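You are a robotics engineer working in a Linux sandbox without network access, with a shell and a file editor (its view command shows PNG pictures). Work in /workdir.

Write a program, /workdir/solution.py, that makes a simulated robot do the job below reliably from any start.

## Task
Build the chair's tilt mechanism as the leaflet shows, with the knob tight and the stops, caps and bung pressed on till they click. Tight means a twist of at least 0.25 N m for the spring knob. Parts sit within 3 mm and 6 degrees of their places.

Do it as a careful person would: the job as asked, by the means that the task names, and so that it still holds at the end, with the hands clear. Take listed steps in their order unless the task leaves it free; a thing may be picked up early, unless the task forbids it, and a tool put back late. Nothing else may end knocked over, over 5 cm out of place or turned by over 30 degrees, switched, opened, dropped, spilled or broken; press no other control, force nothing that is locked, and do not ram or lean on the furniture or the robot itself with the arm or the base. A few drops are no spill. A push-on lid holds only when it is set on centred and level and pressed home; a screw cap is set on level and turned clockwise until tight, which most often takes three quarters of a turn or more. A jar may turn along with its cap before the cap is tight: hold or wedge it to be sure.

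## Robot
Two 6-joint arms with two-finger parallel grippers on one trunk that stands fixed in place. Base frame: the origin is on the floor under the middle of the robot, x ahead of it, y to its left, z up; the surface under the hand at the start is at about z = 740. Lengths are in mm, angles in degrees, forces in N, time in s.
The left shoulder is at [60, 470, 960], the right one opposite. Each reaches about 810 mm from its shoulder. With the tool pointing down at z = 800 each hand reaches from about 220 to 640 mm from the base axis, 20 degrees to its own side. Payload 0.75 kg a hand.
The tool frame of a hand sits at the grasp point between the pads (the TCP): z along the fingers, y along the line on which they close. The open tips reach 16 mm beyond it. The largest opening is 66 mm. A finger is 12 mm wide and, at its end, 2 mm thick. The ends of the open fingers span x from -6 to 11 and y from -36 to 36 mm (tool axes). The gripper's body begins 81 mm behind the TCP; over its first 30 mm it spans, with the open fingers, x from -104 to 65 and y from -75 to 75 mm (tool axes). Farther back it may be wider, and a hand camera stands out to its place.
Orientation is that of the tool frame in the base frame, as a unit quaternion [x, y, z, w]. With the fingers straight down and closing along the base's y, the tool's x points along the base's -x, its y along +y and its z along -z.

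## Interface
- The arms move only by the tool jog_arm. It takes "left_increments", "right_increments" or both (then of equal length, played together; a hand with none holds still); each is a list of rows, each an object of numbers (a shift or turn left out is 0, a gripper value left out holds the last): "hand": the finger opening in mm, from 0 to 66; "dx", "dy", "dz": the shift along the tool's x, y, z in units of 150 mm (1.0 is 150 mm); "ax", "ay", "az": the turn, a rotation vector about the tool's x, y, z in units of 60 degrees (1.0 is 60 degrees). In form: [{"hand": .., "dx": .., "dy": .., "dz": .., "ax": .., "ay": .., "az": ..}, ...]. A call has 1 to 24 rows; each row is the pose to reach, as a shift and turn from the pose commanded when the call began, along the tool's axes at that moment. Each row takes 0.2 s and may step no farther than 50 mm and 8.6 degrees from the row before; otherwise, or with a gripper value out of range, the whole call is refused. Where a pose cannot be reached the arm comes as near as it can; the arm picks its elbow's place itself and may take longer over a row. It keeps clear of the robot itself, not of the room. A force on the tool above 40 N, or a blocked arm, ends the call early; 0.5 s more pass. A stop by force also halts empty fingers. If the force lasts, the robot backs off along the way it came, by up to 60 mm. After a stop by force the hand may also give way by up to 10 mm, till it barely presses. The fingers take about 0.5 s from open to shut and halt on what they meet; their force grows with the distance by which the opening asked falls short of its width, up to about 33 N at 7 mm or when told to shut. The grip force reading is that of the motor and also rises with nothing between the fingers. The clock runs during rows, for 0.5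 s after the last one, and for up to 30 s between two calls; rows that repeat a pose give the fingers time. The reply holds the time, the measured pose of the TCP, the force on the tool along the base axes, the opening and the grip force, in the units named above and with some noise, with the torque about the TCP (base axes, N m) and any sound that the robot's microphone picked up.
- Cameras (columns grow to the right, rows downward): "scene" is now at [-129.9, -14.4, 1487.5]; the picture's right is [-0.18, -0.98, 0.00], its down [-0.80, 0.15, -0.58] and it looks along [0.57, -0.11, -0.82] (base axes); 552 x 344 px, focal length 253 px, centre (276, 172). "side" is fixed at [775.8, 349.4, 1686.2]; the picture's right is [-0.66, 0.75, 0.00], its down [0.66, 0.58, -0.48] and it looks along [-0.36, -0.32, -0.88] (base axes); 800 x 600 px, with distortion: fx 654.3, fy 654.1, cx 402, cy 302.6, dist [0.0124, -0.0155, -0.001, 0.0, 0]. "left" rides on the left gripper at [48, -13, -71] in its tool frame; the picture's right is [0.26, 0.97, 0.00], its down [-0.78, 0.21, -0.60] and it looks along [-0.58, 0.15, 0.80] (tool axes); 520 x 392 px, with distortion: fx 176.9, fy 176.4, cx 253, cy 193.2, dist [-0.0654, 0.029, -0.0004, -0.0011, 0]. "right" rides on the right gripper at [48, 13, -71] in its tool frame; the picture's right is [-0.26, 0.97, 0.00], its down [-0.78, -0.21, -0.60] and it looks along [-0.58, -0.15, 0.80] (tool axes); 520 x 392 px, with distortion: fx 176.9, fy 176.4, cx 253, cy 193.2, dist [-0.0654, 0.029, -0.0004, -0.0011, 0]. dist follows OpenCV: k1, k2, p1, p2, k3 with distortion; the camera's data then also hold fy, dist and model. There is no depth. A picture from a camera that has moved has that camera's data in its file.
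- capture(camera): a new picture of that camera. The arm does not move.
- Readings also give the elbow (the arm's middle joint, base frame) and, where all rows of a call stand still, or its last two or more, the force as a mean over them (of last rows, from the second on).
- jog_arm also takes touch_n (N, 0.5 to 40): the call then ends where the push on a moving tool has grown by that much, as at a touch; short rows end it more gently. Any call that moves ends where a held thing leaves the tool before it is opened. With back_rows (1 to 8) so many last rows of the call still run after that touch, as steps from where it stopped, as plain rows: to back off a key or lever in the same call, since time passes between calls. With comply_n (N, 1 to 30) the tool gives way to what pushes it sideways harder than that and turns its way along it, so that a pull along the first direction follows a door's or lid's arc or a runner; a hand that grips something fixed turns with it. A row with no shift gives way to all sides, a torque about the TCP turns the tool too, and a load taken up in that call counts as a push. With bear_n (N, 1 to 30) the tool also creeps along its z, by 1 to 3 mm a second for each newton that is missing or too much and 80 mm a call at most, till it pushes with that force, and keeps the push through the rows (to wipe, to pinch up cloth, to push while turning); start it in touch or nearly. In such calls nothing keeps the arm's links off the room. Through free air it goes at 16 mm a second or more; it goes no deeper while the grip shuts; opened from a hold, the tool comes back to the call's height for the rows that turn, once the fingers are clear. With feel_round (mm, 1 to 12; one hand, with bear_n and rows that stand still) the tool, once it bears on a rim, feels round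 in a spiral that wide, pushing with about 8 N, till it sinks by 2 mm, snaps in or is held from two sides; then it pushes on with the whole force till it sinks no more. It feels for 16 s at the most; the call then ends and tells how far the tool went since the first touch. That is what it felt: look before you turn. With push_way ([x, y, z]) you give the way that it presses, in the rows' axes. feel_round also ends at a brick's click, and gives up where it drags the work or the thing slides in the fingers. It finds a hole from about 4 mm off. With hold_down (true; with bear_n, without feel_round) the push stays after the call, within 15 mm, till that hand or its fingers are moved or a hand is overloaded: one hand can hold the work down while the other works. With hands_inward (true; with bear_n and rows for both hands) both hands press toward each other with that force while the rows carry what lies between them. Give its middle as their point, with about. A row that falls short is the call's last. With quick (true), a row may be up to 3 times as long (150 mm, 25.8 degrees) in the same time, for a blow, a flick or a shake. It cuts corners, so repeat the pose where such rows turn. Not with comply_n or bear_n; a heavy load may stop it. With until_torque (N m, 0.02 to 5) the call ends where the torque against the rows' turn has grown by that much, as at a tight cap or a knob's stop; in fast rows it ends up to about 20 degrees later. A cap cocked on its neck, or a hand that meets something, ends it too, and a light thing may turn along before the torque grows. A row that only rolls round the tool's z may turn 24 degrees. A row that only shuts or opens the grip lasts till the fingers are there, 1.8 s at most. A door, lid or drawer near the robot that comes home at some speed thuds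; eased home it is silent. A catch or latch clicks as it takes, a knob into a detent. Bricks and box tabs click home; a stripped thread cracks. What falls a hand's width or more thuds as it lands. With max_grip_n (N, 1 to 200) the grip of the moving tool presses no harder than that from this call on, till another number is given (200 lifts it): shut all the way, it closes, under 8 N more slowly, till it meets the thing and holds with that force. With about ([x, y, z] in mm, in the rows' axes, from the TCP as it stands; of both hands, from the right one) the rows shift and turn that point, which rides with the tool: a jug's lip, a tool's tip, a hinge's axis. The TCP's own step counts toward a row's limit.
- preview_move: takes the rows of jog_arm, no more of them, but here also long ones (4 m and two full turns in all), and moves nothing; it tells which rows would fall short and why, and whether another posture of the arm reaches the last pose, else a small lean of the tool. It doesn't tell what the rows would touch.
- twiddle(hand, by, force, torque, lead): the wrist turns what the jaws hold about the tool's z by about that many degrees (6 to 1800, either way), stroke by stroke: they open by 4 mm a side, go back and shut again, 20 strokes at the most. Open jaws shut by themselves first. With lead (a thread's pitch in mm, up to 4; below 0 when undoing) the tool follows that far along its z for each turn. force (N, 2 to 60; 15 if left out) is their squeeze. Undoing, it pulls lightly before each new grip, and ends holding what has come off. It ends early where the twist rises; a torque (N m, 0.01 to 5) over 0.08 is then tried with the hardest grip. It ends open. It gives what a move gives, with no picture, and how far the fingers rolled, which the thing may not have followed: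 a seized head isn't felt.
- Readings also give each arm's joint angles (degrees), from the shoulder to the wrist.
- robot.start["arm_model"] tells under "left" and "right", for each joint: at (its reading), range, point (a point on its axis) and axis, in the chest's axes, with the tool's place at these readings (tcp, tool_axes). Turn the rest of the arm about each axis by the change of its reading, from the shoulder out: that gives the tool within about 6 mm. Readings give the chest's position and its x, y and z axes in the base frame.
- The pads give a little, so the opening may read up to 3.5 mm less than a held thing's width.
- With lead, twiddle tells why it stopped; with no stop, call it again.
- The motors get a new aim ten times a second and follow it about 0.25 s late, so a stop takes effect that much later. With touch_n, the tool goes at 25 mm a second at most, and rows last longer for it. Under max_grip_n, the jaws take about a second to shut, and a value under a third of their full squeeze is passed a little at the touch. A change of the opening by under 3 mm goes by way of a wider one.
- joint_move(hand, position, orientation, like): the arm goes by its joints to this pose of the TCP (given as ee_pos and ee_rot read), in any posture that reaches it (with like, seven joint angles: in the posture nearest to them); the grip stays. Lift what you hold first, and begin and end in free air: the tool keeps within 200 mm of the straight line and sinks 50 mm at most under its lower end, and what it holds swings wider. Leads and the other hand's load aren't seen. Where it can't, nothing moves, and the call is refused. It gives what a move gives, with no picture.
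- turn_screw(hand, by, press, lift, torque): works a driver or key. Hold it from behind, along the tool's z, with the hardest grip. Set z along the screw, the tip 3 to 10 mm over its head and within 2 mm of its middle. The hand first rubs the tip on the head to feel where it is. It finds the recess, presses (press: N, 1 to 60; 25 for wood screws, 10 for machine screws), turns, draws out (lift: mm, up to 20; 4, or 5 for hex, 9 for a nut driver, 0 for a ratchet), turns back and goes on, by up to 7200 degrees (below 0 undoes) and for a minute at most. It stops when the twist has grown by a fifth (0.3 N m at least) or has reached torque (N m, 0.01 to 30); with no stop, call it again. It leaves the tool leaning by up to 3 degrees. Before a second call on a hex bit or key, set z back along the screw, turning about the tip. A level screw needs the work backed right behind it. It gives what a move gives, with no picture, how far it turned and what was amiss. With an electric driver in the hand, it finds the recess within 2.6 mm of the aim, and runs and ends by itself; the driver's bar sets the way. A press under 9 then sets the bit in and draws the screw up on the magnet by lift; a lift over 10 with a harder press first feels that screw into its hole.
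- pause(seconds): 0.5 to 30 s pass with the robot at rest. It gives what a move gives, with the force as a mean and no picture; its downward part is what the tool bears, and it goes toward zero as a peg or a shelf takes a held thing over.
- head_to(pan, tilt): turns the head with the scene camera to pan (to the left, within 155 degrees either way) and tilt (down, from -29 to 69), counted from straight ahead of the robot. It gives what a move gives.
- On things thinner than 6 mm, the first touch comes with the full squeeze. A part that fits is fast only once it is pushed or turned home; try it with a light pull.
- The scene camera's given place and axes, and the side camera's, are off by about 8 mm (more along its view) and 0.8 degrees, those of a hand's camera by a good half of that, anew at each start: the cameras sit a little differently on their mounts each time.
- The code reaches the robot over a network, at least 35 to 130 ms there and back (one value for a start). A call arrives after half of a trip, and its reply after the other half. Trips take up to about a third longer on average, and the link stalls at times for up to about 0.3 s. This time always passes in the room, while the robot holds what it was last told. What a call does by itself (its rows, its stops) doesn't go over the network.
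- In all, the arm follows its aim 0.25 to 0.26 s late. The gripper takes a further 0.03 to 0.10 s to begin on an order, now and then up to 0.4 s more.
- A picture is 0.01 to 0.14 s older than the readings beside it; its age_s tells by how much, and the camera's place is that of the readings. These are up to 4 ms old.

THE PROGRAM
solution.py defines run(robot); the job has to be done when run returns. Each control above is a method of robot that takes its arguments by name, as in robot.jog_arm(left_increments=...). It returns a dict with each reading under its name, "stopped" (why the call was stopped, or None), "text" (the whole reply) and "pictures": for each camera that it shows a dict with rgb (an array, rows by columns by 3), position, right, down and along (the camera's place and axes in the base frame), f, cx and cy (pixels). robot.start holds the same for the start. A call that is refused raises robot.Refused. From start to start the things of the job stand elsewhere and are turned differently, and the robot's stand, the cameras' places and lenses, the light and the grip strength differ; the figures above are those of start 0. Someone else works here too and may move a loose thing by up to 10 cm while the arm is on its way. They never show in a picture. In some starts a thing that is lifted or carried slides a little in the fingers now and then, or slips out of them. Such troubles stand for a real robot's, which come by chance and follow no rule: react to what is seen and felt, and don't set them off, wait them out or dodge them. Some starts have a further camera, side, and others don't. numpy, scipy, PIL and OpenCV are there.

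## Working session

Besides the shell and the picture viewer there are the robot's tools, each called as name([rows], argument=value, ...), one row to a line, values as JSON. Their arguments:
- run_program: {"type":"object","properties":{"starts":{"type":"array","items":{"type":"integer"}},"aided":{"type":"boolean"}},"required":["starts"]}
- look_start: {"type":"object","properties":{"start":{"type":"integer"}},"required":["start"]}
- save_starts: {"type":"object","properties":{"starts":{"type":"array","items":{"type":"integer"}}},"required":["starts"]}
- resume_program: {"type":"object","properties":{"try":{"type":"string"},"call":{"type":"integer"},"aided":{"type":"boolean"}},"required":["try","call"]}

Start 0 reads:
time_s: 0.0
left_ee_pos: [328.6, 133.0, 1056.7]
left_ee_rot: [0.002, 1.0, 0.008, -0.005]
left_ft_force: [0.1, 0.1, 0.0]
left_ft_torque: [-0.03, 0.01, 0.03]
left_finger_gap: 65.9
left_grasp_force: 0.0
left_joint angles: [51.5, 15.1, 0.0, 70.6, 0.0, 95.4, 51.3]
left_elbow: [144.1, 364.0, 1234.0]
right_ee_pos: [315.7, -160.0, 1079.5]
right_ee_rot: [-0.001, 1.0, -0.009, -0.007]
right_ft_force: [0.1, 0.3, -0.5]
right_ft_torque: [0.03, -0.02, 0.02]
right_finger_gap: 65.9
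right_grasp_force: 0.1
right_joint angles: [50.5, 9.5, 0.0, 74.2, 0.0, 97.6, 50.3]
right_elbow: [128.9, -387.1, 1246.2]
chest position: [-0.1, 0.0, 960.1]
chest axes: [[1.0, 0.0, 0.0], [0.0, 1.0, 0.0], [0.0, 0.0, 1.0]]
head pan, tilt: [-10.6, 54.7]
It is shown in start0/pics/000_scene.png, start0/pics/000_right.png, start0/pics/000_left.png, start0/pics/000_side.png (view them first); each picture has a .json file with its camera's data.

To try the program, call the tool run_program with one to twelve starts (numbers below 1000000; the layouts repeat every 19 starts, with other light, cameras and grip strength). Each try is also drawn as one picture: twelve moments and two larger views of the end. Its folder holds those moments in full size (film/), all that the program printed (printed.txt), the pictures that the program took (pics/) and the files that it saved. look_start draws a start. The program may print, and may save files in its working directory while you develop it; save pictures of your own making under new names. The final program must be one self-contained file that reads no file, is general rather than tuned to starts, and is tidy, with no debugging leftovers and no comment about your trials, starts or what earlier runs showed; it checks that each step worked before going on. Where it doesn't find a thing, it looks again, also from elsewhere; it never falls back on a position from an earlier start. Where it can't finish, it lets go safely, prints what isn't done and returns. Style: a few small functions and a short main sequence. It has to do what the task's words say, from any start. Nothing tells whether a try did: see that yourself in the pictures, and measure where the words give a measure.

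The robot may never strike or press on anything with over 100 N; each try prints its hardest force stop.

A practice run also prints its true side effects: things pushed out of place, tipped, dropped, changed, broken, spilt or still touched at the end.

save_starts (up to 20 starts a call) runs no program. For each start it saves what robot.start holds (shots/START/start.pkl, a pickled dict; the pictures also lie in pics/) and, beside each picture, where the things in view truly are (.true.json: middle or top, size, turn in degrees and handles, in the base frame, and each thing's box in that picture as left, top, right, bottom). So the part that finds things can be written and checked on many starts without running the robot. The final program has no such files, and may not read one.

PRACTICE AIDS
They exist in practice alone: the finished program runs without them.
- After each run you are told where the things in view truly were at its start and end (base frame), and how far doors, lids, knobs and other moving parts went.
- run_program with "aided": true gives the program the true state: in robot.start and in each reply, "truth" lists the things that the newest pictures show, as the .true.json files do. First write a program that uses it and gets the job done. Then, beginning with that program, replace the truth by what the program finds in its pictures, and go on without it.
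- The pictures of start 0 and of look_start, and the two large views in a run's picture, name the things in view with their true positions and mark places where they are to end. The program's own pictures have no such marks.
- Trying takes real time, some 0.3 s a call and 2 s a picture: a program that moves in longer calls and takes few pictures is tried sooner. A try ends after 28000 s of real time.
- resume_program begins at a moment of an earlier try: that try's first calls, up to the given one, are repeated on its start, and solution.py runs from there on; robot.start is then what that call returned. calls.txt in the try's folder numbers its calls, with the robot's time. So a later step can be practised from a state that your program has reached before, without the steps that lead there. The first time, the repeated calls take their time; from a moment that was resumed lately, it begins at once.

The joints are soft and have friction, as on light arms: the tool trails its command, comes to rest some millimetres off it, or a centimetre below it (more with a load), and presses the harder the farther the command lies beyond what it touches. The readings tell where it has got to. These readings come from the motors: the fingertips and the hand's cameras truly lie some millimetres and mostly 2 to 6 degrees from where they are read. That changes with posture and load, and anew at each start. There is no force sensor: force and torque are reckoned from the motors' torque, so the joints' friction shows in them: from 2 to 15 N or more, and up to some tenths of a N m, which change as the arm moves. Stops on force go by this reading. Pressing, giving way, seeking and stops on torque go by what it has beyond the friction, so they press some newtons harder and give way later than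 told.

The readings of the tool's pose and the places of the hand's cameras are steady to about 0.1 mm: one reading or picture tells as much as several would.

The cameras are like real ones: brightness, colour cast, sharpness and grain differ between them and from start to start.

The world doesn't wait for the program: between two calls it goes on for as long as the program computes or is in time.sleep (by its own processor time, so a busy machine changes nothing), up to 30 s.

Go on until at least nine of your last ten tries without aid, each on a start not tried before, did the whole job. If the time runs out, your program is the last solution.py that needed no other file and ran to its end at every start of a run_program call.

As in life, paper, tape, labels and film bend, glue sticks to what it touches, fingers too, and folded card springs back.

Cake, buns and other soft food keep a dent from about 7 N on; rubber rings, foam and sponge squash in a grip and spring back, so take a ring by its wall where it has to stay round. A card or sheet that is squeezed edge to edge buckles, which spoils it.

```bash
cd /workdir; ls -laR . | head -50; nproc; free -g; python3 -c "import cv2, numpy, scipy; print(cv2.__version__, numpy.__version__, scipy.__version__)"; cat start0/pics/*.json
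```

```text
.:
total 16
drwxr-xr-x  4 agent agent 4096 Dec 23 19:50 .
drwxr-xr-x 22 root  root  4096 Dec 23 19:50 ..
drwxr-xr-x  2 agent agent 4096 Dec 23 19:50 pics
drwxr-xr-x  3 agent agent 4096 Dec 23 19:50 start0

./pics:
total 8
drwxr-xr-x 2 agent agent 4096 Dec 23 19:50 .
drwxr-xr-x 4 agent agent 4096 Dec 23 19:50 ..

./start0:
total 12
drwxr-xr-x 3 agent agent 4096 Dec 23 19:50 .
drwxr-xr-x 4 agent agent 4096 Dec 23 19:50 ..
drwxr-xr-x 2 agent agent 4096 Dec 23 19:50 pics

./start0/pics:
total 1456
drwxr-xr-x 2 agent agent   4096 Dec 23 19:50 .
drwxr-xr-x 3 agent agent   4096 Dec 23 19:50 ..
-rw-r--r-- 1 agent agent    275 Jan  1  1970 000_left.json
-rw-r--r-- 1 agent agent 275135 Jan  1  1970 000_left.png
-rw-r--r-- 1 agent agent    278 Jan  1  1970 000_right.json
-rw-r--r-- 1 agent agent 326520 Jan  1  1970 000_right.png
-rw-r--r-- 1 agent agent    198 Jan  1  1970 000_scene.json
-rw-r--r-- 1 agent agent 263166 Jan  1  1970 000_scene.png
-rw-r--r-- 1 agent agent    270 Jan  1  1970 000_side.json
-rw-r--r-- 1 agent agent 592294 Jan  1  1970 000_side.png
2
               total        used        free      shared  buff/cache   available
Mem:               3           0           3           0           0           3
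Swap:              0           0           0
4.12.0 2.3.5 1.16.1
{"position": [281.4, 119.7, 1127.7], "right": [-0.2512, 0.9678, 0.0203], "down": [0.7837, 0.1909, 0.5911], "along": [0.5682, 0.1643, -0.8064], "f": 176.9, "cx": 253.0, "cy": 193.2, "fy": 176.4, "dist": [-0.0654, 0.029, -0.0004, -0.0011, 0], "model": "radial", "age_s": 0.021}{"position": [269.0, -146.5, 1150.4], "right": [0.2548, 0.9669, -0.0185], "down": [0.7839, -0.1953, 0.5893], "along": [0.5661, -0.1647, -0.8078], "f": 176.9, "cx": 253.0, "cy": 193.2, "fy": 176.4, "dist": [-0.0654, 0.029, -0.0004, -0.0011, 0], "model": "radial", "age_s": 0.019}{"position": [-129.9, -14.4, 1487.5], "right": [-0.1839, -0.9829, 0.0], "down": [-0.8023, 0.1501, -0.5777], "along": [0.5678, -0.1063, -0.8163], "f": 253.3, "cx": 276.0, "cy": 172.0, "age_s": 0.046}{"position": [775.8, 349.4, 1686.2], "right": [-0.6648, 0.747, 0.0], "down": [0.6563, 0.5841, -0.4775], "along": [-0.3567, -0.3175, -0.8786], "f": 654.3, "cx": 402.0, "cy": 302.6, "fy": 654.1, "dist": [0.0124, -0.0155, -0.001, 0.0, 0], "model": "radial", "age_s": 0.086}
```

View /workdir/start0/pics/000_scene.png

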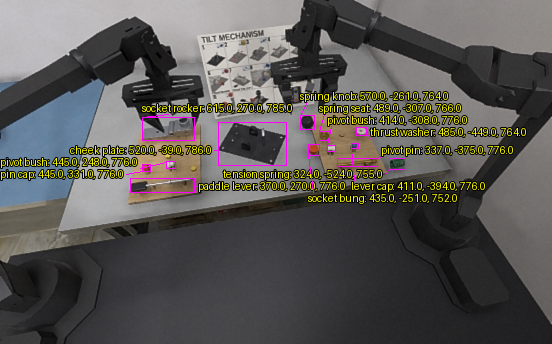

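View /workdir/start0/pics/000_side.png

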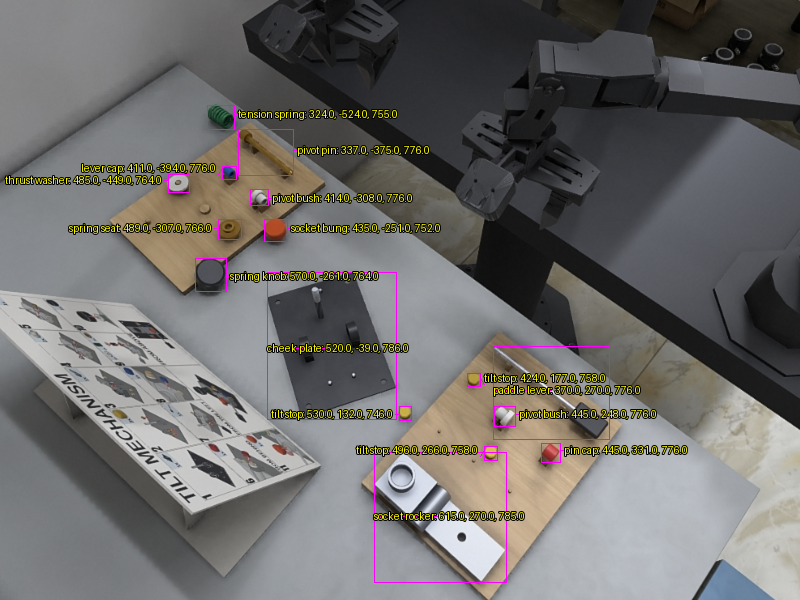

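View /workdir/start0/pics/000_left.png

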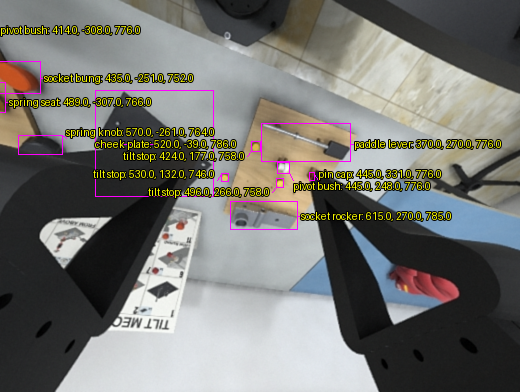

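View /workdir/start0/pics/000_right.png

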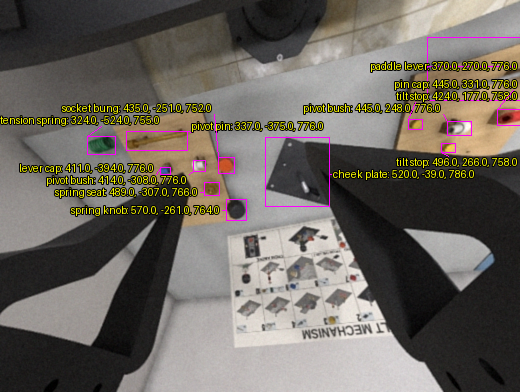

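save_starts(starts=[0,1,2,3,4,5,6,7,8,9,10,11,12,13,14,15,16,17,18])

```text
shots/0: start.pkl, pics/000_scene.true.json, pics/000_right.true.json, pics/000_left.true.json, pics/000_side.true.json
shots/1: start.pkl, pics/000_scene.true.json, pics/000_right.true.json, pics/000_left.true.json, pics/000_side.true.json
shots/2: start.pkl, pics/000_scene.true.json, pics/000_right.true.json, pics/000_left.true.json, pics/000_side.true.json
shots/3: start.pkl, pics/000_scene.true.json, pics/000_right.true.json, pics/000_left.true.json, pics/000_side.true.json
shots/4: start.pkl, pics/000_scene.true.json, pics/000_right.true.json, pics/000_left.true.json, pics/000_side.true.json
shots/5: start.pkl, pics/000_scene.true.json, pics/000_right.true.json, pics/000_left.true.json, pics/000_side.true.json
shots/6: start.pkl, pics/000_scene.true.json, pics/000_right.true.json, pics/000_left.true.json, pics/000_side.true.json
shots/7: start.pkl, pics/000_scene.true.json, pics/000_right.true.json, pics/000_left.true.json, pics/000_side.true.json
shots/8: start.pkl, pics/000_scene.true.json, pics/000_right.true.json, pics/000_left.true.json, pics/000_side.true.json
shots/9: start.pkl, pics/000_scene.true.json, pics/000_right.true.json, pics/000_left.true.json, pics/000_side.true.json
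shots/10: start.pkl, pics/000_scene.true.json, pics/000_right.true.json, pics/000_left.true.json, pics/000_side.true.json
shots/11: start.pkl, pics/000_scene.true.json, pics/000_right.true.json, pics/000_left.true.json, pics/000_side.true.json
shots/12: start.pkl, pics/000_scene.true.json, pics/000_right.true.json, pics/000_left.true.json, pics/000_side.true.json
shots/13: start.pkl, pics/000_scene.true.json, pics/000_right.true.json, pics/000_left.true.json, pics/000_side.true.json
shots/14: start.pkl, pics/000_scene.true.json, pics/000_right.true.json, pics/000_left.true.json, pics/000_side.true.json
shots/15: start.pkl, pics/000_scene.true.json, pics/000_right.true.json, pics/000_left.true.json, pics/000_side.true.json
shots/16: start.pkl, pics/000_scene.true.json, pics/000_right.true.json, pics/000_left.true.json, pics/000_side.true.json
shots/17: start.pkl, pics/000_scene.true.json, pics/000_right.true.json, pics/000_left.true.json, pics/000_side.true.json
shots/18: start.pkl, pics/000_scene.true.json, pics/000_right.true.json, pics/000_left.true.json, pics/000_side.true.json
```

```bash
cd /workdir; ls -R shots/0; cat shots/0/pics/000_side.true.json; echo; python3 -c "
import pickle, numpy as np
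s=pickle.load(open('shots/0/start.pkl','rb'))
def show(d,ind=0):
    for k,v in d.items():
        if isinstance(v,dict): print(' '*ind,k); show(v,ind+2)
        elif isinstance(v,np.ndarray): print(' '*ind,k,v.shape)
        else: print(' '*ind,k,v)
show(s)
"
```

```text
shots/0:
pics
start.pkl

shots/0/pics:
000_left.json
000_left.png
000_left.true.json
000_right.json
000_right.png
000_right.true.json
000_scene.json
000_scene.png
000_scene.true.json
000_side.json
000_side.png
000_side.true.json
{"time_s": 0.0, "things": [{"name": "cheek plate", "centre": [520.0, -39.0, 786.0], "size": [150.0, 220.0, 92.0], "yaw": 151.0, "tilt": 0, "foot_top_z": [740.0, 832.0], "box": [267, 272, 396, 419]}, {"name": "socket rocker", "centre": [615.0, 270.0, 785.0], "size": [60.0, 186.0, 50.0], "yaw": 0.0, "tilt": 0, "foot_top_z": [760.0, 810.0], "box": [374, 452, 506, 582]}, {"name": "pivot bush", "centre": [445.0, 248.0, 776.0], "size": [23.0, 23.0, 22.0], "yaw": 90.0, "tilt": 91, "foot_top_z": [764.0, 788.0], "box": [494, 406, 515, 426]}, {"name": "pivot bush", "centre": [414.0, -308.0, 776.0], "size": [23.0, 23.0, 22.0], "yaw": 88.0, "tilt": 91, "foot_top_z": [764.0, 788.0], "box": [250, 189, 268, 205]}, {"name": "pivot pin", "centre": [337.0, -375.0, 776.0], "size": [19.0, 19.0, 137.0], "yaw": -25.0, "tilt": 90, "foot_top_z": [766.0, 786.0], "box": [238, 129, 293, 175]}, {"name": "paddle lever", "centre": [370.0, 270.0, 776.0], "size": [14.0, 32.0, 198.0], "yaw": -52.0, "tilt": 90, "foot_top_z": [769.0, 783.0], "box": [493, 346, 609, 439]}, {"name": "spring seat", "centre": [489.0, -307.0, 766.0], "size": [37.0, 37.0, 12.0], "yaw": -92.0, "tilt": 0, "foot_top_z": [760.0, 772.0], "box": [218, 219, 241, 239]}, {"name": "tension spring", "centre": [324.0, -524.0, 755.0], "size": [31.0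, 31.0, 44.0], "yaw": -177.0, "tilt": 90, "foot_top_z": [740.0, 771.0], "box": [207, 105, 234, 129]}, {"name": "thrust washer", "centre": [485.0, -449.0, 764.0], "size": [36.0, 36.0, 5.0], "yaw": -92.0, "tilt": 0, "foot_top_z": [762.0, 767.0], "box": [168, 174, 189, 192]}, {"name": "tilt stop", "centre": [496.0, 266.0, 758.0], "size": [17.0, 17.0, 12.0], "yaw": 14.0, "tilt": 0, "foot_top_z": [752.0, 764.0], "box": [484, 446, 497, 460]}, {"name": "tilt stop", "centre": [424.0, 177.0, 758.0], "size": [17.0, 17.0, 12.0], "yaw": -50.0, "tilt": 0, "foot_top_z": [752.0, 764.0], "box": [467, 373, 480, 386]}, {"name": "tilt stop", "centre": [530.0, 132.0, 746.0], "size": [17.0, 17.0, 12.0], "yaw": -143.0, "tilt": 0, "foot_top_z": [740.0, 752.0], "box": [399, 406, 411, 420]}, {"name": "pin cap", "centre": [445.0, 331.0, 776.0], "size": [20.0, 20.0, 18.0], "yaw": 8.0, "tilt": 90, "foot_top_z": [766.0, 786.0], "box": [541, 443, 560, 462]}, {"name": "lever cap", "centre": [411.0, -394.0, 776.0], "size": [16.0, 16.0, 18.0], "yaw": 61.0, "tilt": 90, "foot_top_z": [768.0, 784.0], "box": [222, 166, 236, 179]}, {"name": "spring knob", "centre": [570.0, -261.0, 764.0], "size": [47.0, 47.0, 33.0], "yaw": 2.0, "tilt": 23, "foot_top_z": [739.0, 789.0], "box": [195, 258, 226, 291]}, {"name": "socket bung", "centre": [435.0, -251.0, 752.0], "size": [36.0, 36.0, 25.0], "yaw": -88.0, "tilt": 0, "foot_top_z": [740.0, 765.0], "box": [264, 219, 287, 241]}]}
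 stopped None
 text time_s: 0.0
left_ee_pos: [328.6, 133.0, 1056.7]
left_ee_rot: [0.002, 1.0, 0.008, -0.005]
left_ft_force: [0.1, 0.1, 0.0]
left_ft_torque: [-0.03, 0.01, 0.03]
left_finger_gap: 65.9
left_grasp_force: 0.0
left_joint angles: [51.5, 15.1, 0.0, 70.6, 0.0, 95.4, 51.3]
left_elbow: [144.1, 364.0, 1234.0]
right_ee_pos: [315.7, -160.0, 1079.5]
right_ee_rot: [-0.001, 1.0, -0.009, -0.007]
right_ft_force: [0.1, 0.3, -0.5]
right_ft_torque: [0.03, -0.02, 0.02]
right_finger_gap: 65.9
right_grasp_force: 0.1
right_joint angles: [50.5, 9.5, 0.0, 74.2, 0.0, 97.6, 50.3]
right_elbow: [128.9, -387.1, 1246.2]
chest position: [-0.1, 0.0, 960.1]
chest axes: [[1.0, 0.0, 0.0], [0.0, 1.0, 0.0], [0.0, 0.0, 1.0]]
head pan, tilt: [-10.6, 54.7]
 time_s 0.0
 left_ee_pos [328.6, 133.0, 1056.7]
 left_ee_rot [0.002, 1.0, 0.008, -0.005]
 left_ft_force [0.1, 0.1, 0.0]
 left_ft_torque [-0.03, 0.01, 0.03]
 left_finger_gap 65.9
 left_grasp_force 0.0
 left_joint angles [51.5, 15.1, 0.0, 70.6, 0.0, 95.4, 51.3]
 left_elbow [144.1, 364.0, 1234.0]
 right_ee_pos [315.7, -160.0, 1079.5]
 right_ee_rot [-0.001, 1.0, -0.009, -0.007]
 right_ft_force [0.1, 0.3, -0.5]
 right_ft_torque [0.03, -0.02, 0.02]
 right_finger_gap 65.9
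 right_grasp_force 0.1
 right_joint angles [50.5, 9.5, 0.0, 74.2, 0.0, 97.6, 50.3]
 right_elbow [128.9, -387.1, 1246.2]
 chest position [-0.1, 0.0, 960.1]
 chest axes [[1.0, 0.0, 0.0], [0.0, 1.0, 0.0], [0.0, 0.0, 1.0]]
 head pan, tilt [-10.6, 54.7]
 pictures
   scene
     position (3,)
     right (3,)
     down (3,)
     along (3,)
     f 253.3
     cx 276.0
     cy 172.0
     age_s 0.046
     rgb (344, 552, 3)
   right
     position (3,)
     right (3,)
     down (3,)
     along (3,)
     f 176.9
     cx 253.0
     cy 193.2
     fy 176.4
     dist (5,)
     model radial
     age_s 0.019
     rgb (392, 520, 3)
   left
     position (3,)
     right (3,)
     down (3,)
     along (3,)
     f 176.9
     cx 253.0
     cy 193.2
     fy 176.4
     dist (5,)
     model radial
     age_s 0.021
     rgb (392, 520, 3)
   side
     position (3,)
     right (3,)
     down (3,)
     along (3,)
     f 654.3
     cx 402.0
     cy 302.6
     fy 654.1
     dist (5,)
     model radial
     age_s 0.086
     rgb (600, 800, 3)
 arm_model
   left
     at [51.5, 15.12, 0.0, 70.63, -0.04, 95.41, 51.26]
     range [[-175.0, 175.0], [-104.0, 70.0], [0.0, 0.0], [2.0, 178.0], [-175.0, 175.0], [-105.0, 126.0], [-175.0, 175.0]]
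     point [[60.0, 470.0, -48.1], [60.0, 470.0, 0.0], [60.0, 470.0, 0.0], [144.5, 363.8, 274.1], [268.6, 207.7, 288.9], [330.7, 129.6, 296.4], [329.5, 131.3, 191.6]]
     axis [[0.0, 0.0, -1.0], [0.7826, 0.6225, 0.0], [0.0, 0.0, 0.0], [0.7826, 0.6225, 0.0], [-0.6208, 0.7805, -0.0742], [0.7826, 0.6225, 0.0006], [0.0121, -0.0162, 0.9998]]
     slides [False, False, False, False, False, False, False]
     tcp [328.4, 132.9, 96.7]
     tool_axes [[-0.9999, 0.0033, 0.0113], [0.0034, 0.9999, 0.0161], [-0.0113, 0.0162, -0.9998]]
   right
     at [50.49, 9.46, 0.0, 74.23, 0.0, 97.58, 50.3]
     range [[-175.0, 175.0], [-104.0, 70.0], [0.0, 0.0], [2.0, 178.0], [-175.0, 175.0], [-105.0, 126.0], [-175.0, 175.0]]
     point [[60.0, -470.0, -48.0], [60.0, -470.0, 0.0], [60.0, -470.0, 0.0], [128.8, -386.6, 286.1], [255.2, -233.3, 308.1], [318.5, -156.6, 319.1], [317.0, -158.4, 214.4]]
     axis [[0.0, 0.0, 1.0], [-0.7715, 0.6362, 0.0], [0.0, 0.0, 0.0], [-0.7715, 0.6362, 0.0], [0.6324, 0.7668, 0.1099], [-0.7715, 0.6362, 0.0], [-0.0141, -0.0171, -0.9998]]
     slides [False, False, False, False, False, False, False]
     tcp [315.7, -160.0, 119.4]
     tool_axes [[-0.9999, -0.0024, 0.0133], [-0.0026, 0.9999, -0.0171], [-0.0133, -0.0171, -0.9998]]
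```

```bash
cd /workdir; mkdir -p tmp; python3 -c "
import pickle, numpy as np, cv2
ims=[]
for i in range(19):
    s=pickle.load(open(f'shots/{i}/start.pkl','rb'))
    p=s['pictures']['side']['rgb']
    print(i,{k:(v['rgb'].shape,v['f'],np.round(v['position'])) for k,v in s['pictures'].items()}, s['head pan, tilt'])
    ims.append(cv2.resize(p,(640,480),interpolation=cv2.INTER_AREA))
ims.append(ims[0]*0)
for j in range(0,20,6):
    x=ims[j:j+6]
    while len(x)<6: x.append(ims[0]*0)
    cv2.imwrite(f'tmp/side{j}.png',np.vstack([np.hstack(x[:3]),np.hstack(x[3:])])[...,::-1])
"
```

```text
0 {'scene': ((344, 552, 3), 253.3, array([-130.,  -14., 1488.])), 'right': ((392, 520, 3), 176.9, array([ 269., -146., 1150.])), 'left': ((392, 520, 3), 176.9, array([ 281.,  120., 1128.])), 'side': ((600, 800, 3), 654.3, array([ 776.,  349., 1686.]))} [-10.6, 54.7]
1 {'scene': ((344, 552, 3), 266.0, array([-121.,   10., 1499.])), 'right': ((392, 520, 3), 176.9, array([ 271., -140., 1098.])), 'left': ((392, 520, 3), 176.9, array([ 291.,   88., 1052.])), 'side': ((600, 800, 3), 737.8, array([ -10.,  617., 1645.]))} [6.5, 46.9]
2 {'scene': ((344, 552, 3), 262.2, array([-118.,   -3., 1502.])), 'right': ((392, 520, 3), 176.9, array([ 354., -290., 1098.])), 'left': ((392, 520, 3), 176.9, array([ 302.,   33., 1081.])), 'side': ((600, 800, 3), 627.6, array([ 683.,  660., 1483.]))} [-2.0, 45.0]
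3 {'scene': ((344, 552, 3), 227.4, array([-121.,   14., 1498.])), 'right': ((392, 520, 3), 176.9, array([ 282., -113., 1127.])), 'left': ((392, 520, 3), 176.9, array([ 307.,  204., 1135.])), 'side': ((600, 800, 3), 648.6, array([ 697.,  774., 1460.]))} [9.5, 47.4]
4 {'scene': ((344, 552, 3), 268.6, array([-133.,  -10., 1483.])), 'right': ((392, 520, 3), 176.9, array([ 310., -261., 1161.])), 'left': ((392, 520, 3), 176.9, array([ 306.,    3., 1050.])), 'side': ((600, 800, 3), 574.7, array([ 657.,  678., 1529.]))} [-7.6, 57.8]
5 {'scene': ((344, 552, 3), 249.4, array([-129.,    8., 1487.])), 'right': ((392, 520, 3), 176.9, array([ 308., -206., 1080.])), 'left': ((392, 520, 3), 176.9, array([ 291.,   86., 1078.])), 'side': ((600, 800, 3), 803.7, array([ 714.,  826., 1974.]))} [5.8, 54.8]
6 {'scene': ((344, 552, 3), 256.9, array([-121.,   10., 1498.])), 'right': ((392, 520, 3), 176.9, array([ 348., -283., 1092.])), 'left': ((392, 520, 3), 176.9, array([ 289.,   96., 1112.])), 'side': ((600, 800, 3), 627.4, array([ 748.,  735., 1464.]))} [6.8, 47.2]
7 {'scene': ((344, 552, 3), 271.1, array([-120.,   -7., 1500.])), 'right': ((392, 520, 3), 176.9, array([ 421., -315., 1073.])), 'left': ((392, 520, 3), 176.9, array([ 302.,   40., 1051.])), 'side': ((600, 800, 3), 621.7, array([ 618.,  750., 1511.]))} [-4.5, 46.3]
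8 {'scene': ((344, 552, 3), 212.2, array([-122.,   15., 1497.])), 'right': ((392, 520, 3), 176.9, array([ 288.,  -96., 1112.])), 'left': ((392, 520, 3), 176.9, array([ 261.,  163., 1143.])), 'side': ((600, 800, 3), 585.1, array([ 509.,  705., 1524.]))} [9.9, 47.9]
9 {'scene': ((344, 552, 3), 205.8, array([-1.140e+02, -1.000e+00,  1.508e+03])), 'right': ((392, 520, 3), 176.9, array([ 252., -174., 1168.])), 'left': ((392, 520, 3), 176.9, array([ 292.,   82., 1111.])), 'side': ((600, 800, 3), 803.8, array([ 547.,  995., 1656.]))} [-0.5, 40.6]
10 {'scene': ((344, 552, 3), 242.7, array([-125.,   -2., 1491.])), 'right': ((392, 520, 3), 176.9, array([ 330., -230., 1109.])), 'left': ((392, 520, 3), 176.9, array([ 231.,   66., 1137.])), 'side': ((600, 800, 3), 803.8, array([ 606., 1036., 1626.]))} [-1.1, 51.9]
11 {'scene': ((344, 552, 3), 269.9, array([-117.,  -13., 1504.])), 'right': ((392, 520, 3), 176.9, array([ 283., -244., 1130.])), 'left': ((392, 520, 3), 176.9, array([ 230.,   69., 1142.])), 'side': ((600, 800, 3), 594.1, array([ 200.,  651., 1475.]))} [-8.2, 43.3]
12 {'scene': ((344, 552, 3), 255.9, array([-121.,  -19., 1501.])), 'right': ((392, 520, 3), 176.9, array([ 344., -271., 1099.])), 'left': ((392, 520, 3), 176.9, array([ 301.,   31., 1050.])), 'side': ((600, 800, 3), 803.8, array([ 783.,  859., 1729.]))} [-12.5, 45.3]
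13 {'scene': ((344, 552, 3), 207.6, array([-119.,  -16., 1503.])), 'right': ((392, 520, 3), 176.9, array([ 284., -107., 1052.])), 'left': ((392, 520, 3), 176.9, array([ 325.,  179., 1082.])), 'side': ((600, 800, 3), 594.6, array([ 104.,  820., 1419.]))} [-10.6, 44.2]
14 {'scene': ((344, 552, 3), 268.2, array([-127.,   -6., 1490.])), 'right': ((392, 520, 3), 176.9, array([ 318., -257., 1129.])), 'left': ((392, 520, 3), 176.9, array([ 304.,    8., 1050.])), 'side': ((600, 800, 3), 803.8, array([ 694.,  986., 1605.]))} [-4.6, 53.0]
15 {'scene': ((344, 552, 3), 215.6, array([-140.,    7., 1476.])), 'right': ((392, 520, 3), 176.9, array([ 216., -105., 1141.])), 'left': ((392, 520, 3), 176.9, array([ 286.,  105., 1051.])), 'side': ((600, 800, 3), 683.3, array([ 863.,  647., 1388.]))} [5.6, 63.3]
16 {'scene': ((344, 552, 3), 208.9, array([-116.,   14., 1508.])), 'right': ((392, 520, 3), 176.9, array([ 245., -188., 1176.])), 'left': ((392, 520, 3), 176.9, array([ 301.,   42., 1099.])), 'side': ((600, 800, 3), 803.8, array([ 630.,  786., 1882.]))} [8.9, 41.1]
17 {'scene': ((344, 552, 3), 272.6, array([-136.,  -11., 1480.])), 'right': ((392, 520, 3), 176.9, array([ 319., -187., 1110.])), 'left': ((392, 520, 3), 176.9, array([ 287.,  100., 1090.])), 'side': ((600, 800, 3), 716.1, array([  83.,  876., 1183.]))} [-8.9, 60.4]
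18 {'scene': ((344, 552, 3), 222.2, array([-1.250e+02, -1.000e+00,  1.492e+03])), 'right': ((392, 520, 3), 176.9, array([ 359., -412., 1138.])), 'left': ((392, 520, 3), 176.9, array([ 301.,   47., 1100.])), 'side': ((600, 800, 3), 621.7, array([ 571.,  663., 1413.]))} [-1.0, 51.8]
```

View /workdir/tmp/side0.png

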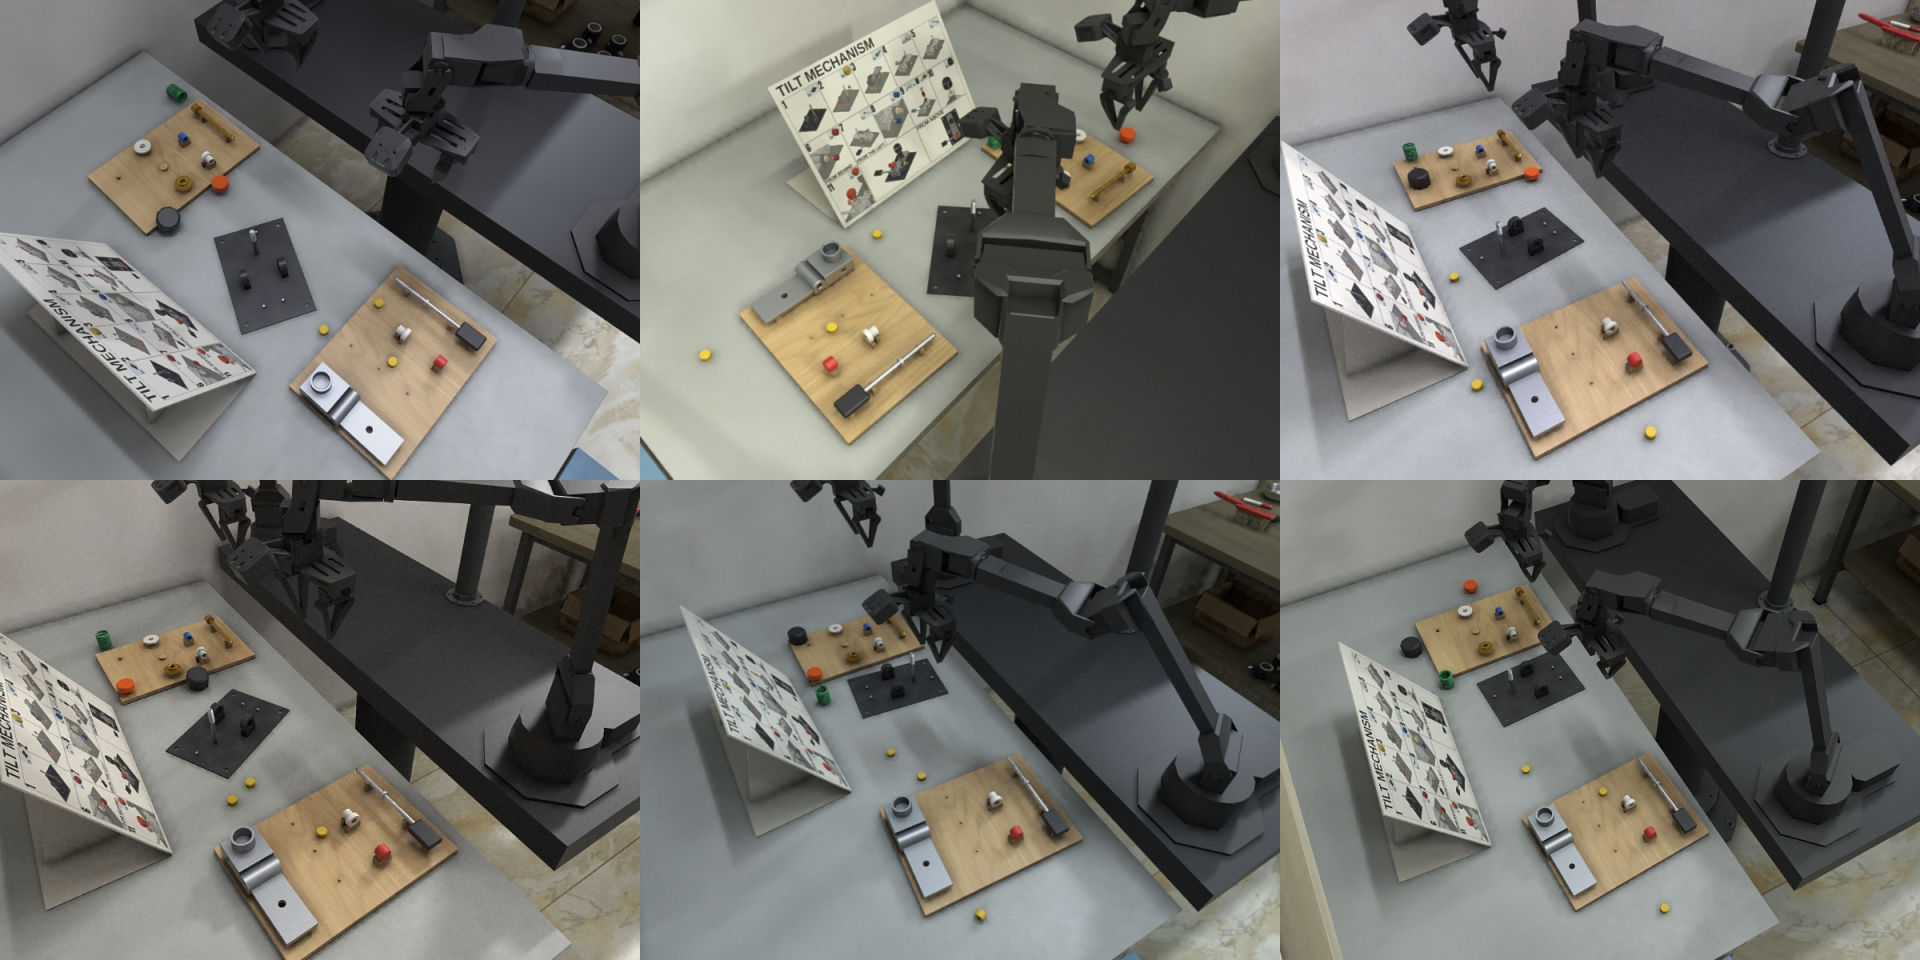

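```bash
cd /workdir; cat > tmp/truth.py <<'E'
import json,glob
def truth(i):
    T=[]
    for f in glob.glob(f'/workdir/shots/{i}/pics/*.true.json'):
        for t in json.load(open(f))['things']:
            if not any(t['name']==u['name'] and t['centre']==u['centre'] for u in T): T.append(t)
    return T
if __name__=='__main__':
    A={i:truth(i) for i in range(19)}
    names=sorted({t['name'] for T in A.values() for t in T})
    for n in names:
        print(n)
        for i in range(19):
            print('  ',i,' | '.join(f"{[int(c) for c in t['centre']]} y{int(t['yaw'])} t{t['tilt']} z{[int(c) for c in t['foot_top_z']]}" for t in A[i] if t['name']==n))
E
python3 tmp/truth.py
```

```text
cheek plate
   0 [520, -39, 786] y151 t0 z[740, 832]
   1 [461, 63, 786] y-142 t0 z[740, 832]
   2 [433, -100, 786] y-81 t0 z[740, 832]
   3 [442, 25, 786] y-61 t0 z[740, 832]
   4 [362, -168, 786] y84 t0 z[740, 832]
   5 [415, -112, 786] y-86 t0 z[740, 832]
   6 [389, -43, 786] y-179 t0 z[740, 832]
   7 [420, -124, 786] y-97 t0 z[740, 832]
   8 [425, 63, 786] y-178 t0 z[740, 832]
   9 [532, -7, 786] y67 t0 z[740, 832]
   10 [416, -83, 786] y106 t0 z[740, 832]
   11 [508, -51, 786] y-105 t0 z[740, 832]
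   12 [379, -93, 786] y-86 t0 z[740, 832]
   13 [516, -8, 786] y1 t0 z[740, 832]
   14 [413, -197, 786] y0 t0 z[740, 832]
   15 [410, -15, 786] y-90 t0 z[740, 832]
   16 [426, -62, 786] y178 t0 z[740, 832]
   17 [476, -82, 786] y90 t0 z[740, 832]
   18 [514, -40, 786] y171 t0 z[740, 832]
lever cap
   0 [411, -394, 776] y61 t90 z[768, 784]
   1 [423, -274, 776] y58 t90 z[768, 784]
   2 [395, -449, 776] y64 t90 z[768, 784]
   3 [399, -297, 776] y63 t90 z[768, 784]
   4 [345, -399, 776] y64 t90 z[768, 784]
   5 [395, -349, 776] y63 t90 z[768, 784]
   6 [395, -349, 776] y63 t90 z[768, 784]
   7 [395, -349, 776] y63 t90 z[768, 784]
   8 [437, -343, 776] y60 t90 z[768, 784]
   9 [445, -399, 776] y63 t90 z[768, 784]
   10 [395, -349, 776] y62 t90 z[768, 784]
   11 [445, -399, 776] y63 t90 z[768, 784]
   12 [345, -399, 776] y63 t90 z[768, 784]
   13 [395, -349, 776] y63 t90 z[768, 784]
   14 [395, -449, 776] y64 t90 z[768, 784]
   15 [345, -349, 776] y63 t90 z[768, 784]
   16 [379, -390, 776] y62 t90 z[768, 784]
   17 [395, -349, 776] y63 t90 z[768, 784]
   18 [387, -432, 776] y70 t90 z[768, 784]
paddle lever
   0 [370, 270, 776] y-52 t90 z[769, 783]
   1 [373, 360, 776] y-56 t90 z[769, 783]
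   2 [320, 220, 776] y-52 t90 z[769, 783]
   3 [302, 376, 776] y-49 t90 z[769, 783]
   4 [272, 284, 776] y-55 t90 z[769, 783]
   5 [291, 305, 776] y-49 t90 z[769, 783]
   6 [325, 336, 776] y-41 t90 z[769, 783]
   7 [357, 390, 776] y-66 t90 z[769, 783]
   8 [344, 340, 776] y-53 t90 z[769, 783]
   9 [363, 280, 776] y-57 t90 z[769, 783]
   10 [289, 343, 776] y-53 t90 z[769, 783]
   11 [358, 279, 776] y-51 t90 z[769, 783]
   12 [274, 293, 776] y-53 t90 z[769, 783]
   13 [315, 312, 776] y-55 t90 z[769, 783]
   14 [320, 221, 776] y-51 t90 z[769, 783]
   15 [304, 334, 776] y-53 t90 z[769, 783]
   16 [316, 279, 776] y-61 t90 z[769, 783]
   17 [320, 320, 776] y-52 t90 z[769, 783]
   18 [320, 220, 776] y-52 t90 z[769, 783]
pin cap
   0 [445, 331, 776] y8 t90 z[766, 786]
   1 [452, 416, 776] y5 t90 z[766, 786]
   2 [395, 281, 776] y8 t90 z[766, 786]
   3 [374, 441, 776] y11 t90 z[766, 786]
   4 [351, 341, 776] y5 t90 z[766, 786]
   5 [363, 370, 776] y12 t90 z[766, 786]
   6 [387, 410, 776] y19 t90 z[766, 786]
   7 [445, 431, 776] y-6 t90 z[766, 786]
   8 [420, 400, 776] y8 t90 z[766, 786]
   9 [443, 334, 776] y3 t90 z[766, 786]
   10 [364, 404, 776] y8 t90 z[766, 786]
   11 [432, 341, 776] y9 t90 z[766, 786]
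   12 [349, 353, 776] y8 t90 z[766, 786]
   13 [393, 369, 776] y5 t90 z[766, 786]
   14 [395, 281, 776] y8 t90 z[766, 786]
   15 [381, 394, 776] y7 t90 z[766, 786]
   16 [399, 328, 776] y0 t90 z[766, 786]
   17 [395, 381, 776] y8 t90 z[766, 786]
   18 [395, 281, 776] y8 t90 z[766, 786]
pivot bush
   0 [445, 248, 776] y90 t91 z[764, 788] | [414, -308, 776] y88 t91 z[764, 788]
   1 [446, 333, 776] y86 t91 z[764, 788] | [430, -188, 776] y85 t91 z[764, 788]
   2 [395, 198, 776] y90 t91 z[764, 788] | [395, -363, 776] y90 t91 z[764, 788]
   3 [378, 358, 776] y93 t91 z[764, 788] | [398, -211, 776] y91 t91 z[764, 788]
   4 [346, 258, 776] y86 t91 z[764, 788] | [345, -313, 776] y90 t91 z[764, 788]
   5 [367, 287, 776] y93 t91 z[764, 788] | [395, -263, 776] y90 t91 z[764, 788]
   6 [403, 329, 776] y101 t91 z[764, 788] | [395, -263, 776] y90 t91 z[764, 788]
   7 [425, 350, 776] y76 t91 z[764, 788] | [395, -263, 776] y90 t91 z[764, 788]
   8 [419, 317, 776] y89 t91 z[764, 788] | [441, -257, 776] y87 t91 z[764, 788]
   9 [435, 251, 776] y85 t91 z[764, 788] | [445, -313, 776] y90 t91 z[764, 788]
   10 [364, 321, 776] y90 t91 z[764, 788] | [395, -263, 776] y90 t91 z[764, 788]
   11 [434, 258, 776] y91 t91 z[764, 788] | [445, -313, 776] y90 t91 z[764, 788]
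   12 [348, 270, 776] y89 t91 z[764, 788] | [345, -313, 776] y90 t91 z[764, 788]
   13 [388, 286, 776] y87 t91 z[764, 788] | [395, -263, 776] y90 t91 z[764, 788]
   14 [395, 198, 776] y90 t91 z[764, 788] | [395, -363, 776] y90 t91 z[764, 788]
   15 [379, 311, 776] y89 t91 z[764, 788] | [345, -263, 776] y90 t91 z[764, 788]
   16 [386, 246, 776] y81 t91 z[764, 788] | [381, -304, 776] y89 t91 z[764, 788]
   17 [395, 298, 776] y90 t91 z[764, 788] | [395, -263, 776] y90 t91 z[764, 788]
   18 [395, 198, 776] y90 t91 z[764, 788] | [376, -346, 776] y98 t91 z[764, 788]
pivot pin
   0 [337, -375, 776] y-25 t90 z[766, 786]
   1 [350, -251, 776] y-24 t90 z[766, 786]
   2 [320, -433, 776] y-26 t90 z[766, 786]
   3 [324, -281, 776] y-22 t90 z[766, 786]
   4 [270, -383, 776] y-26 t90 z[766, 786]
   5 [320, -333, 776] y-25 t90 z[766, 786]
   6 [320, -333, 776] y-25 t90 z[766, 786]
   7 [320, -333, 776] y-25 t90 z[766, 786]
   8 [363, -323, 776] y-27 t90 z[766, 786]
   9 [370, -383, 776] y-24 t90 z[766, 786]
   10 [320, -332, 776] y-21 t90 z[766, 786]
   11 [370, -383, 776] y-25 t90 z[766, 786]
   12 [270, -383, 776] y-25 t90 z[766, 786]
   13 [320, -332, 776] y-25 t90 z[766, 786]
   14 [320, -433, 776] y-27 t90 z[766, 786]
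   15 [270, -333, 776] y-25 t90 z[766, 786]
   16 [305, -372, 776] y-27 t90 z[766, 786]
   17 [320, -333, 776] y-25 t90 z[766, 786]
   18 [311, -425, 776] y-16 t90 z[766, 786]
socket bung
   0 [435, -251, 752] y-88 t0 z[740, 765]
   1 [415, -420, 752] y113 t0 z[740, 765]
   2 [315, -310, 752] y-77 t0 z[740, 765]
   3 [582, -196, 764] y45 t0 z[752, 777]
   4 [531, -285, 764] y122 t0 z[752, 777]
   5 [423, -490, 752] y-147 t0 z[740, 765]
   6 [568, -454, 752] y65 t0 z[740, 765]
   7 [412, -449, 752] y49 t0 z[740, 765]
   8 [620, -232, 764] y129 t0 z[752, 777]
   9 [613, -285, 764] y100 t0 z[752, 777]
   10 [583, -82, 752] y110 t0 z[740, 765]
   11 [674, -365, 752] y-88 t0 z[740, 765]
   12 [317, -235, 752] y57 t0 z[740, 765]
   13 [350, -85, 752] y-123 t0 z[740, 765]
   14 [592, -348, 764] y110 t0 z[752, 777]
   15 [497, -452, 752] y45 t0 z[740, 765]
   16 [585, -329, 764] y-112 t0 z[752, 777]
   17 [388, -462, 756] y-142 t63 z[729, 784]
   18 [466, -585, 752] y-31 t0 z[740, 765]
socket rocker
   0 [615, 270, 785] y0 t0 z[760, 810]
   1 [617, 344, 785] y-4 t0 z[760, 810]
   2 [565, 220, 785] y0 t0 z[760, 810]
   3 [547, 388, 785] y3 t0 z[760, 810]
   4 [517, 269, 785] y-3 t0 z[760, 810]
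   5 [536, 319, 785] y3 t0 z[760, 810]
   6 [565, 383, 785] y11 t0 z[760, 810]
   7 [595, 330, 785] y-14 t0 z[760, 810]
   8 [589, 337, 785] y-1 t0 z[760, 810]
   9 [607, 258, 785] y-5 t0 z[760, 810]
   10 [534, 342, 785] y0 t0 z[760, 810]
   11 [603, 284, 785] y1 t0 z[760, 810]
   12 [519, 291, 785] y-1 t0 z[760, 810]
   13 [559, 299, 785] y-3 t0 z[760, 810]
   14 [565, 220, 785] y0 t0 z[760, 810]
   15 [549, 329, 785] y-1 t0 z[760, 810]
   16 [558, 242, 785] y-9 t0 z[760, 810]
   17 [565, 320, 785] y0 t0 z[760, 810]
   18 [565, 220, 785] y0 t0 z[760, 810]
spring knob
   0 [570, -261, 764] y2 t23 z[739, 789]
   1 [599, -260, 768] y176 t0 z[752, 785]
   2 [563, -409, 768] y111 t0 z[752, 785]
   3 [438, -146, 762] y-86 t15 z[740, 784]
   4 [523, -465, 768] y-132 t0 z[752, 785]
   5 [633, -354, 756] y-12 t0 z[740, 773]
   6 [413, -465, 756] y23 t0 z[740, 773]
   7 [486, -464, 756] y-162 t0 z[740, 773]
   8 [439, -130, 756] y49 t0 z[740, 773]
   9 [404, -224, 756] y51 t0 z[740, 773]
   10 [371, -467, 756] y-77 t0 z[740, 773]
   11 [574, -238, 756] y67 t0 z[740, 773]
   12 [590, -366, 756] y-141 t0 z[740, 773]
   13 [473, -475, 756] y48 t0 z[740, 773]
   14 [572, -442, 768] y152 t0 z[752, 785]
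   15 [312, -188, 756] y-89 t0 z[740, 773]
   16 [591, -462, 766] y96 t29 z[738, 793]
   17 [657, -347, 756] y-36 t0 z[740, 773]
   18 [309, -298, 763] y65 t19 z[737, 789]
spring seat
   0 [489, -307, 766] y-92 t0 z[760, 772]
   1 [505, -192, 766] y-95 t0 z[760, 772]
   2 [470, -360, 766] y-90 t0 z[760, 772]
   3 [473, -207, 766] y-89 t0 z[760, 772]
   4 [420, -310, 766] y-90 t0 z[760, 772]
   5 [470, -260, 766] y-90 t0 z[760, 772]
   6 [470, -260, 766] y-90 t0 z[760, 772]
   7 [470, -260, 766] y-90 t0 z[760, 772]
   8 [516, -258, 766] y-93 t0 z[760, 772]
   9 [520, -310, 766] y-90 t0 z[760, 772]
   10 [470, -260, 766] y-90 t0 z[760, 772]
   11 [520, -310, 766] y-90 t0 z[760, 772]
   12 [420, -310, 766] y-90 t0 z[760, 772]
   13 [470, -260, 766] y-90 t0 z[760, 772]
   14 [470, -360, 766] y-90 t0 z[760, 772]
   15 [420, -260, 766] y-90 t0 z[760, 772]
   16 [456, -303, 766] y-91 t0 z[760, 772]
   17 [470, -260, 766] y-90 t0 z[760, 772]
   18 [450, -333, 766] y-82 t0 z[760, 772]
tension spring
   0 [324, -524, 755] y-177 t90 z[740, 771]
   1 [618, -191, 774] y148 t0 z[752, 796]
   2 [552, -525, 774] y-176 t0 z[752, 796]
   3 [571, -412, 762] y-60 t0 z[740, 784]
   4 [538, -204, 762] y-95 t0 z[740, 784]
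   5 [591, -208, 762] y-7 t0 z[740, 784]
   6 [618, -351, 762] y25 t0 z[740, 784]
   7 [574, -145, 762] y-77 t0 z[740, 784]
   8 [356, -175, 762] y-73 t0 z[740, 784]
   9 [693, -394, 755] y-88 t90 z[740, 771]
   10 [342, -231, 774] y-81 t0 z[752, 796]
   11 [348, -161, 762] y133 t0 z[740, 784]
   12 [455, -518, 762] y151 t0 z[740, 784]
   13 [375, -180, 762] y-137 t0 z[740, 784]
   14 [411, -530, 774] y111 t0 z[752, 796]
   15 [585, -368, 762] y125 t0 z[740, 784]
   16 [524, -528, 762] y5 t0 z[740, 784]
   17 [440, -192, 762] y-94 t0 z[740, 784]
   18 [533, -203, 762] y167 t0 z[740, 784]
thrust washer
   0 [485, -449, 764] y-92 t0 z[762, 767]
   1 [493, -333, 764] y-95 t0 z[762, 767]
   2 [470, -502, 764] y-90 t0 z[762, 767]
   3 [474, -349, 764] y-89 t0 z[762, 767]
   4 [420, -452, 764] y-90 t0 z[762, 767]
   5 [470, -402, 764] y-90 t0 z[762, 767]
   6 [470, -402, 764] y-90 t0 z[762, 767]
   7 [470, -402, 764] y-90 t0 z[762, 767]
   8 [509, -400, 764] y-93 t0 z[762, 767]
   9 [520, -452, 764] y-90 t0 z[762, 767]
   10 [470, -402, 764] y-90 t0 z[762, 767]
   11 [520, -452, 764] y-90 t0 z[762, 767]
   12 [420, -452, 764] y-90 t0 z[762, 767]
   13 [470, -402, 764] y-90 t0 z[762, 767]
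   14 [470, -502, 764] y-90 t0 z[762, 767]
   15 [420, -402, 764] y-90 t0 z[762, 767]
   16 [453, -445, 764] y-91 t0 z[762, 767]
   17 [470, -402, 764] y-90 t0 z[762, 767]
   18 [469, -474, 764] y-82 t0 z[762, 767]
tilt stop
   0 [496, 266, 758] y14 t0 z[752, 764] | [424, 177, 758] y-50 t0 z[752, 764] | [530, 132, 746] y-143 t0 z[740, 752]
   1 [620, 164, 746] y74 t0 z[740, 752] | [634, 540, 746] y-11 t0 z[740, 752] | [513, 365, 758] y137 t0 z[752, 764]
   2 [432, 386, 746] y-178 t0 z[740, 752] | [589, -75, 746] y-127 t0 z[740, 752] | [632, 177, 746] y-106 t0 z[740, 752]
   3 [427, 348, 758] y-82 t0 z[752, 764] | [518, 199, 746] y-58 t0 z[740, 752] | [474, 180, 746] y-1 t0 z[740, 752]
   4 [436, 120, 746] y-118 t0 z[740, 752] | [479, 425, 749] y105 t90 z[740, 757] | [466, 28, 746] y-127 t0 z[740, 752]
   5 [410, 510, 746] y-140 t0 z[740, 752] | [400, 234, 758] y-132 t0 z[752, 764] | [521, 100, 746] y112 t0 z[740, 752]
   6 [503, 115, 746] y114 t0 z[740, 752] | [568, 118, 746] y-68 t0 z[740, 752] | [591, 31, 746] y-103 t0 z[740, 752]
   7 [457, 126, 746] y-165 t0 z[740, 752] | [554, 160, 746] y-78 t0 z[740, 752] | [271, 191, 746] y-156 t0 z[740, 752]
   8 [678, 364, 746] y54 t0 z[740, 752] | [673, 243, 746] y64 t0 z[740, 752] | [390, 363, 758] y11 t0 z[752, 764]
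   9 [711, 256, 746] y78 t0 z[740, 752] | [462, 215, 758] y-91 t0 z[752, 764] | [341, -113, 746] y-57 t0 z[740, 752]
   10 [340, 96, 746] y69 t0 z[740, 752] | [592, 180, 746] y141 t0 z[740, 752] | [298, 173, 746] y-119 t0 z[740, 752]
   11 [411, 119, 746] y93 t0 z[740, 752] | [465, 203, 758] y-102 t0 z[752, 764] | [482, 129, 746] y29 t0 z[740, 752]
   12 [440, 113, 746] y147 t0 z[740, 752] | [306, 308, 758] y54 t0 z[752, 764] | [548, -110, 746] y100 t0 z[740, 752]
   13 [362, 333, 758] y-64 t0 z[752, 764] | [330, 497, 746] y-94 t0 z[740, 752] | [332, -22, 746] y136 t0 z[740, 752]
   14 [488, 374, 749] y-159 t90 z[739, 759] | [281, 76, 746] y-154 t0 z[740, 752] | [433, 64, 746] y104 t0 z[740, 752]
   15 [341, 334, 758] y-4 t0 z[752, 764] | [429, 98, 746] y40 t0 z[740, 752] | [361, 174, 746] y-120 t0 z[740, 752]
   16 [292, 45, 746] y-53 t0 z[740, 752] | [570, -23, 746] y149 t0 z[740, 752] | [577, -137, 746] y-125 t0 z[740, 752]
   17 [410, 471, 746] y-30 t0 z[740, 752] | [656, 347, 746] y-67 t0 z[740, 752] | [596, 190, 749] y177 t90 z[738, 760]
   18 [373, 34, 746] y-152 t0 z[740, 752] | [419, 113, 758] y-17 t0 z[752, 764] | [671, 223, 746] y-158 t0 z[740, 752]
```

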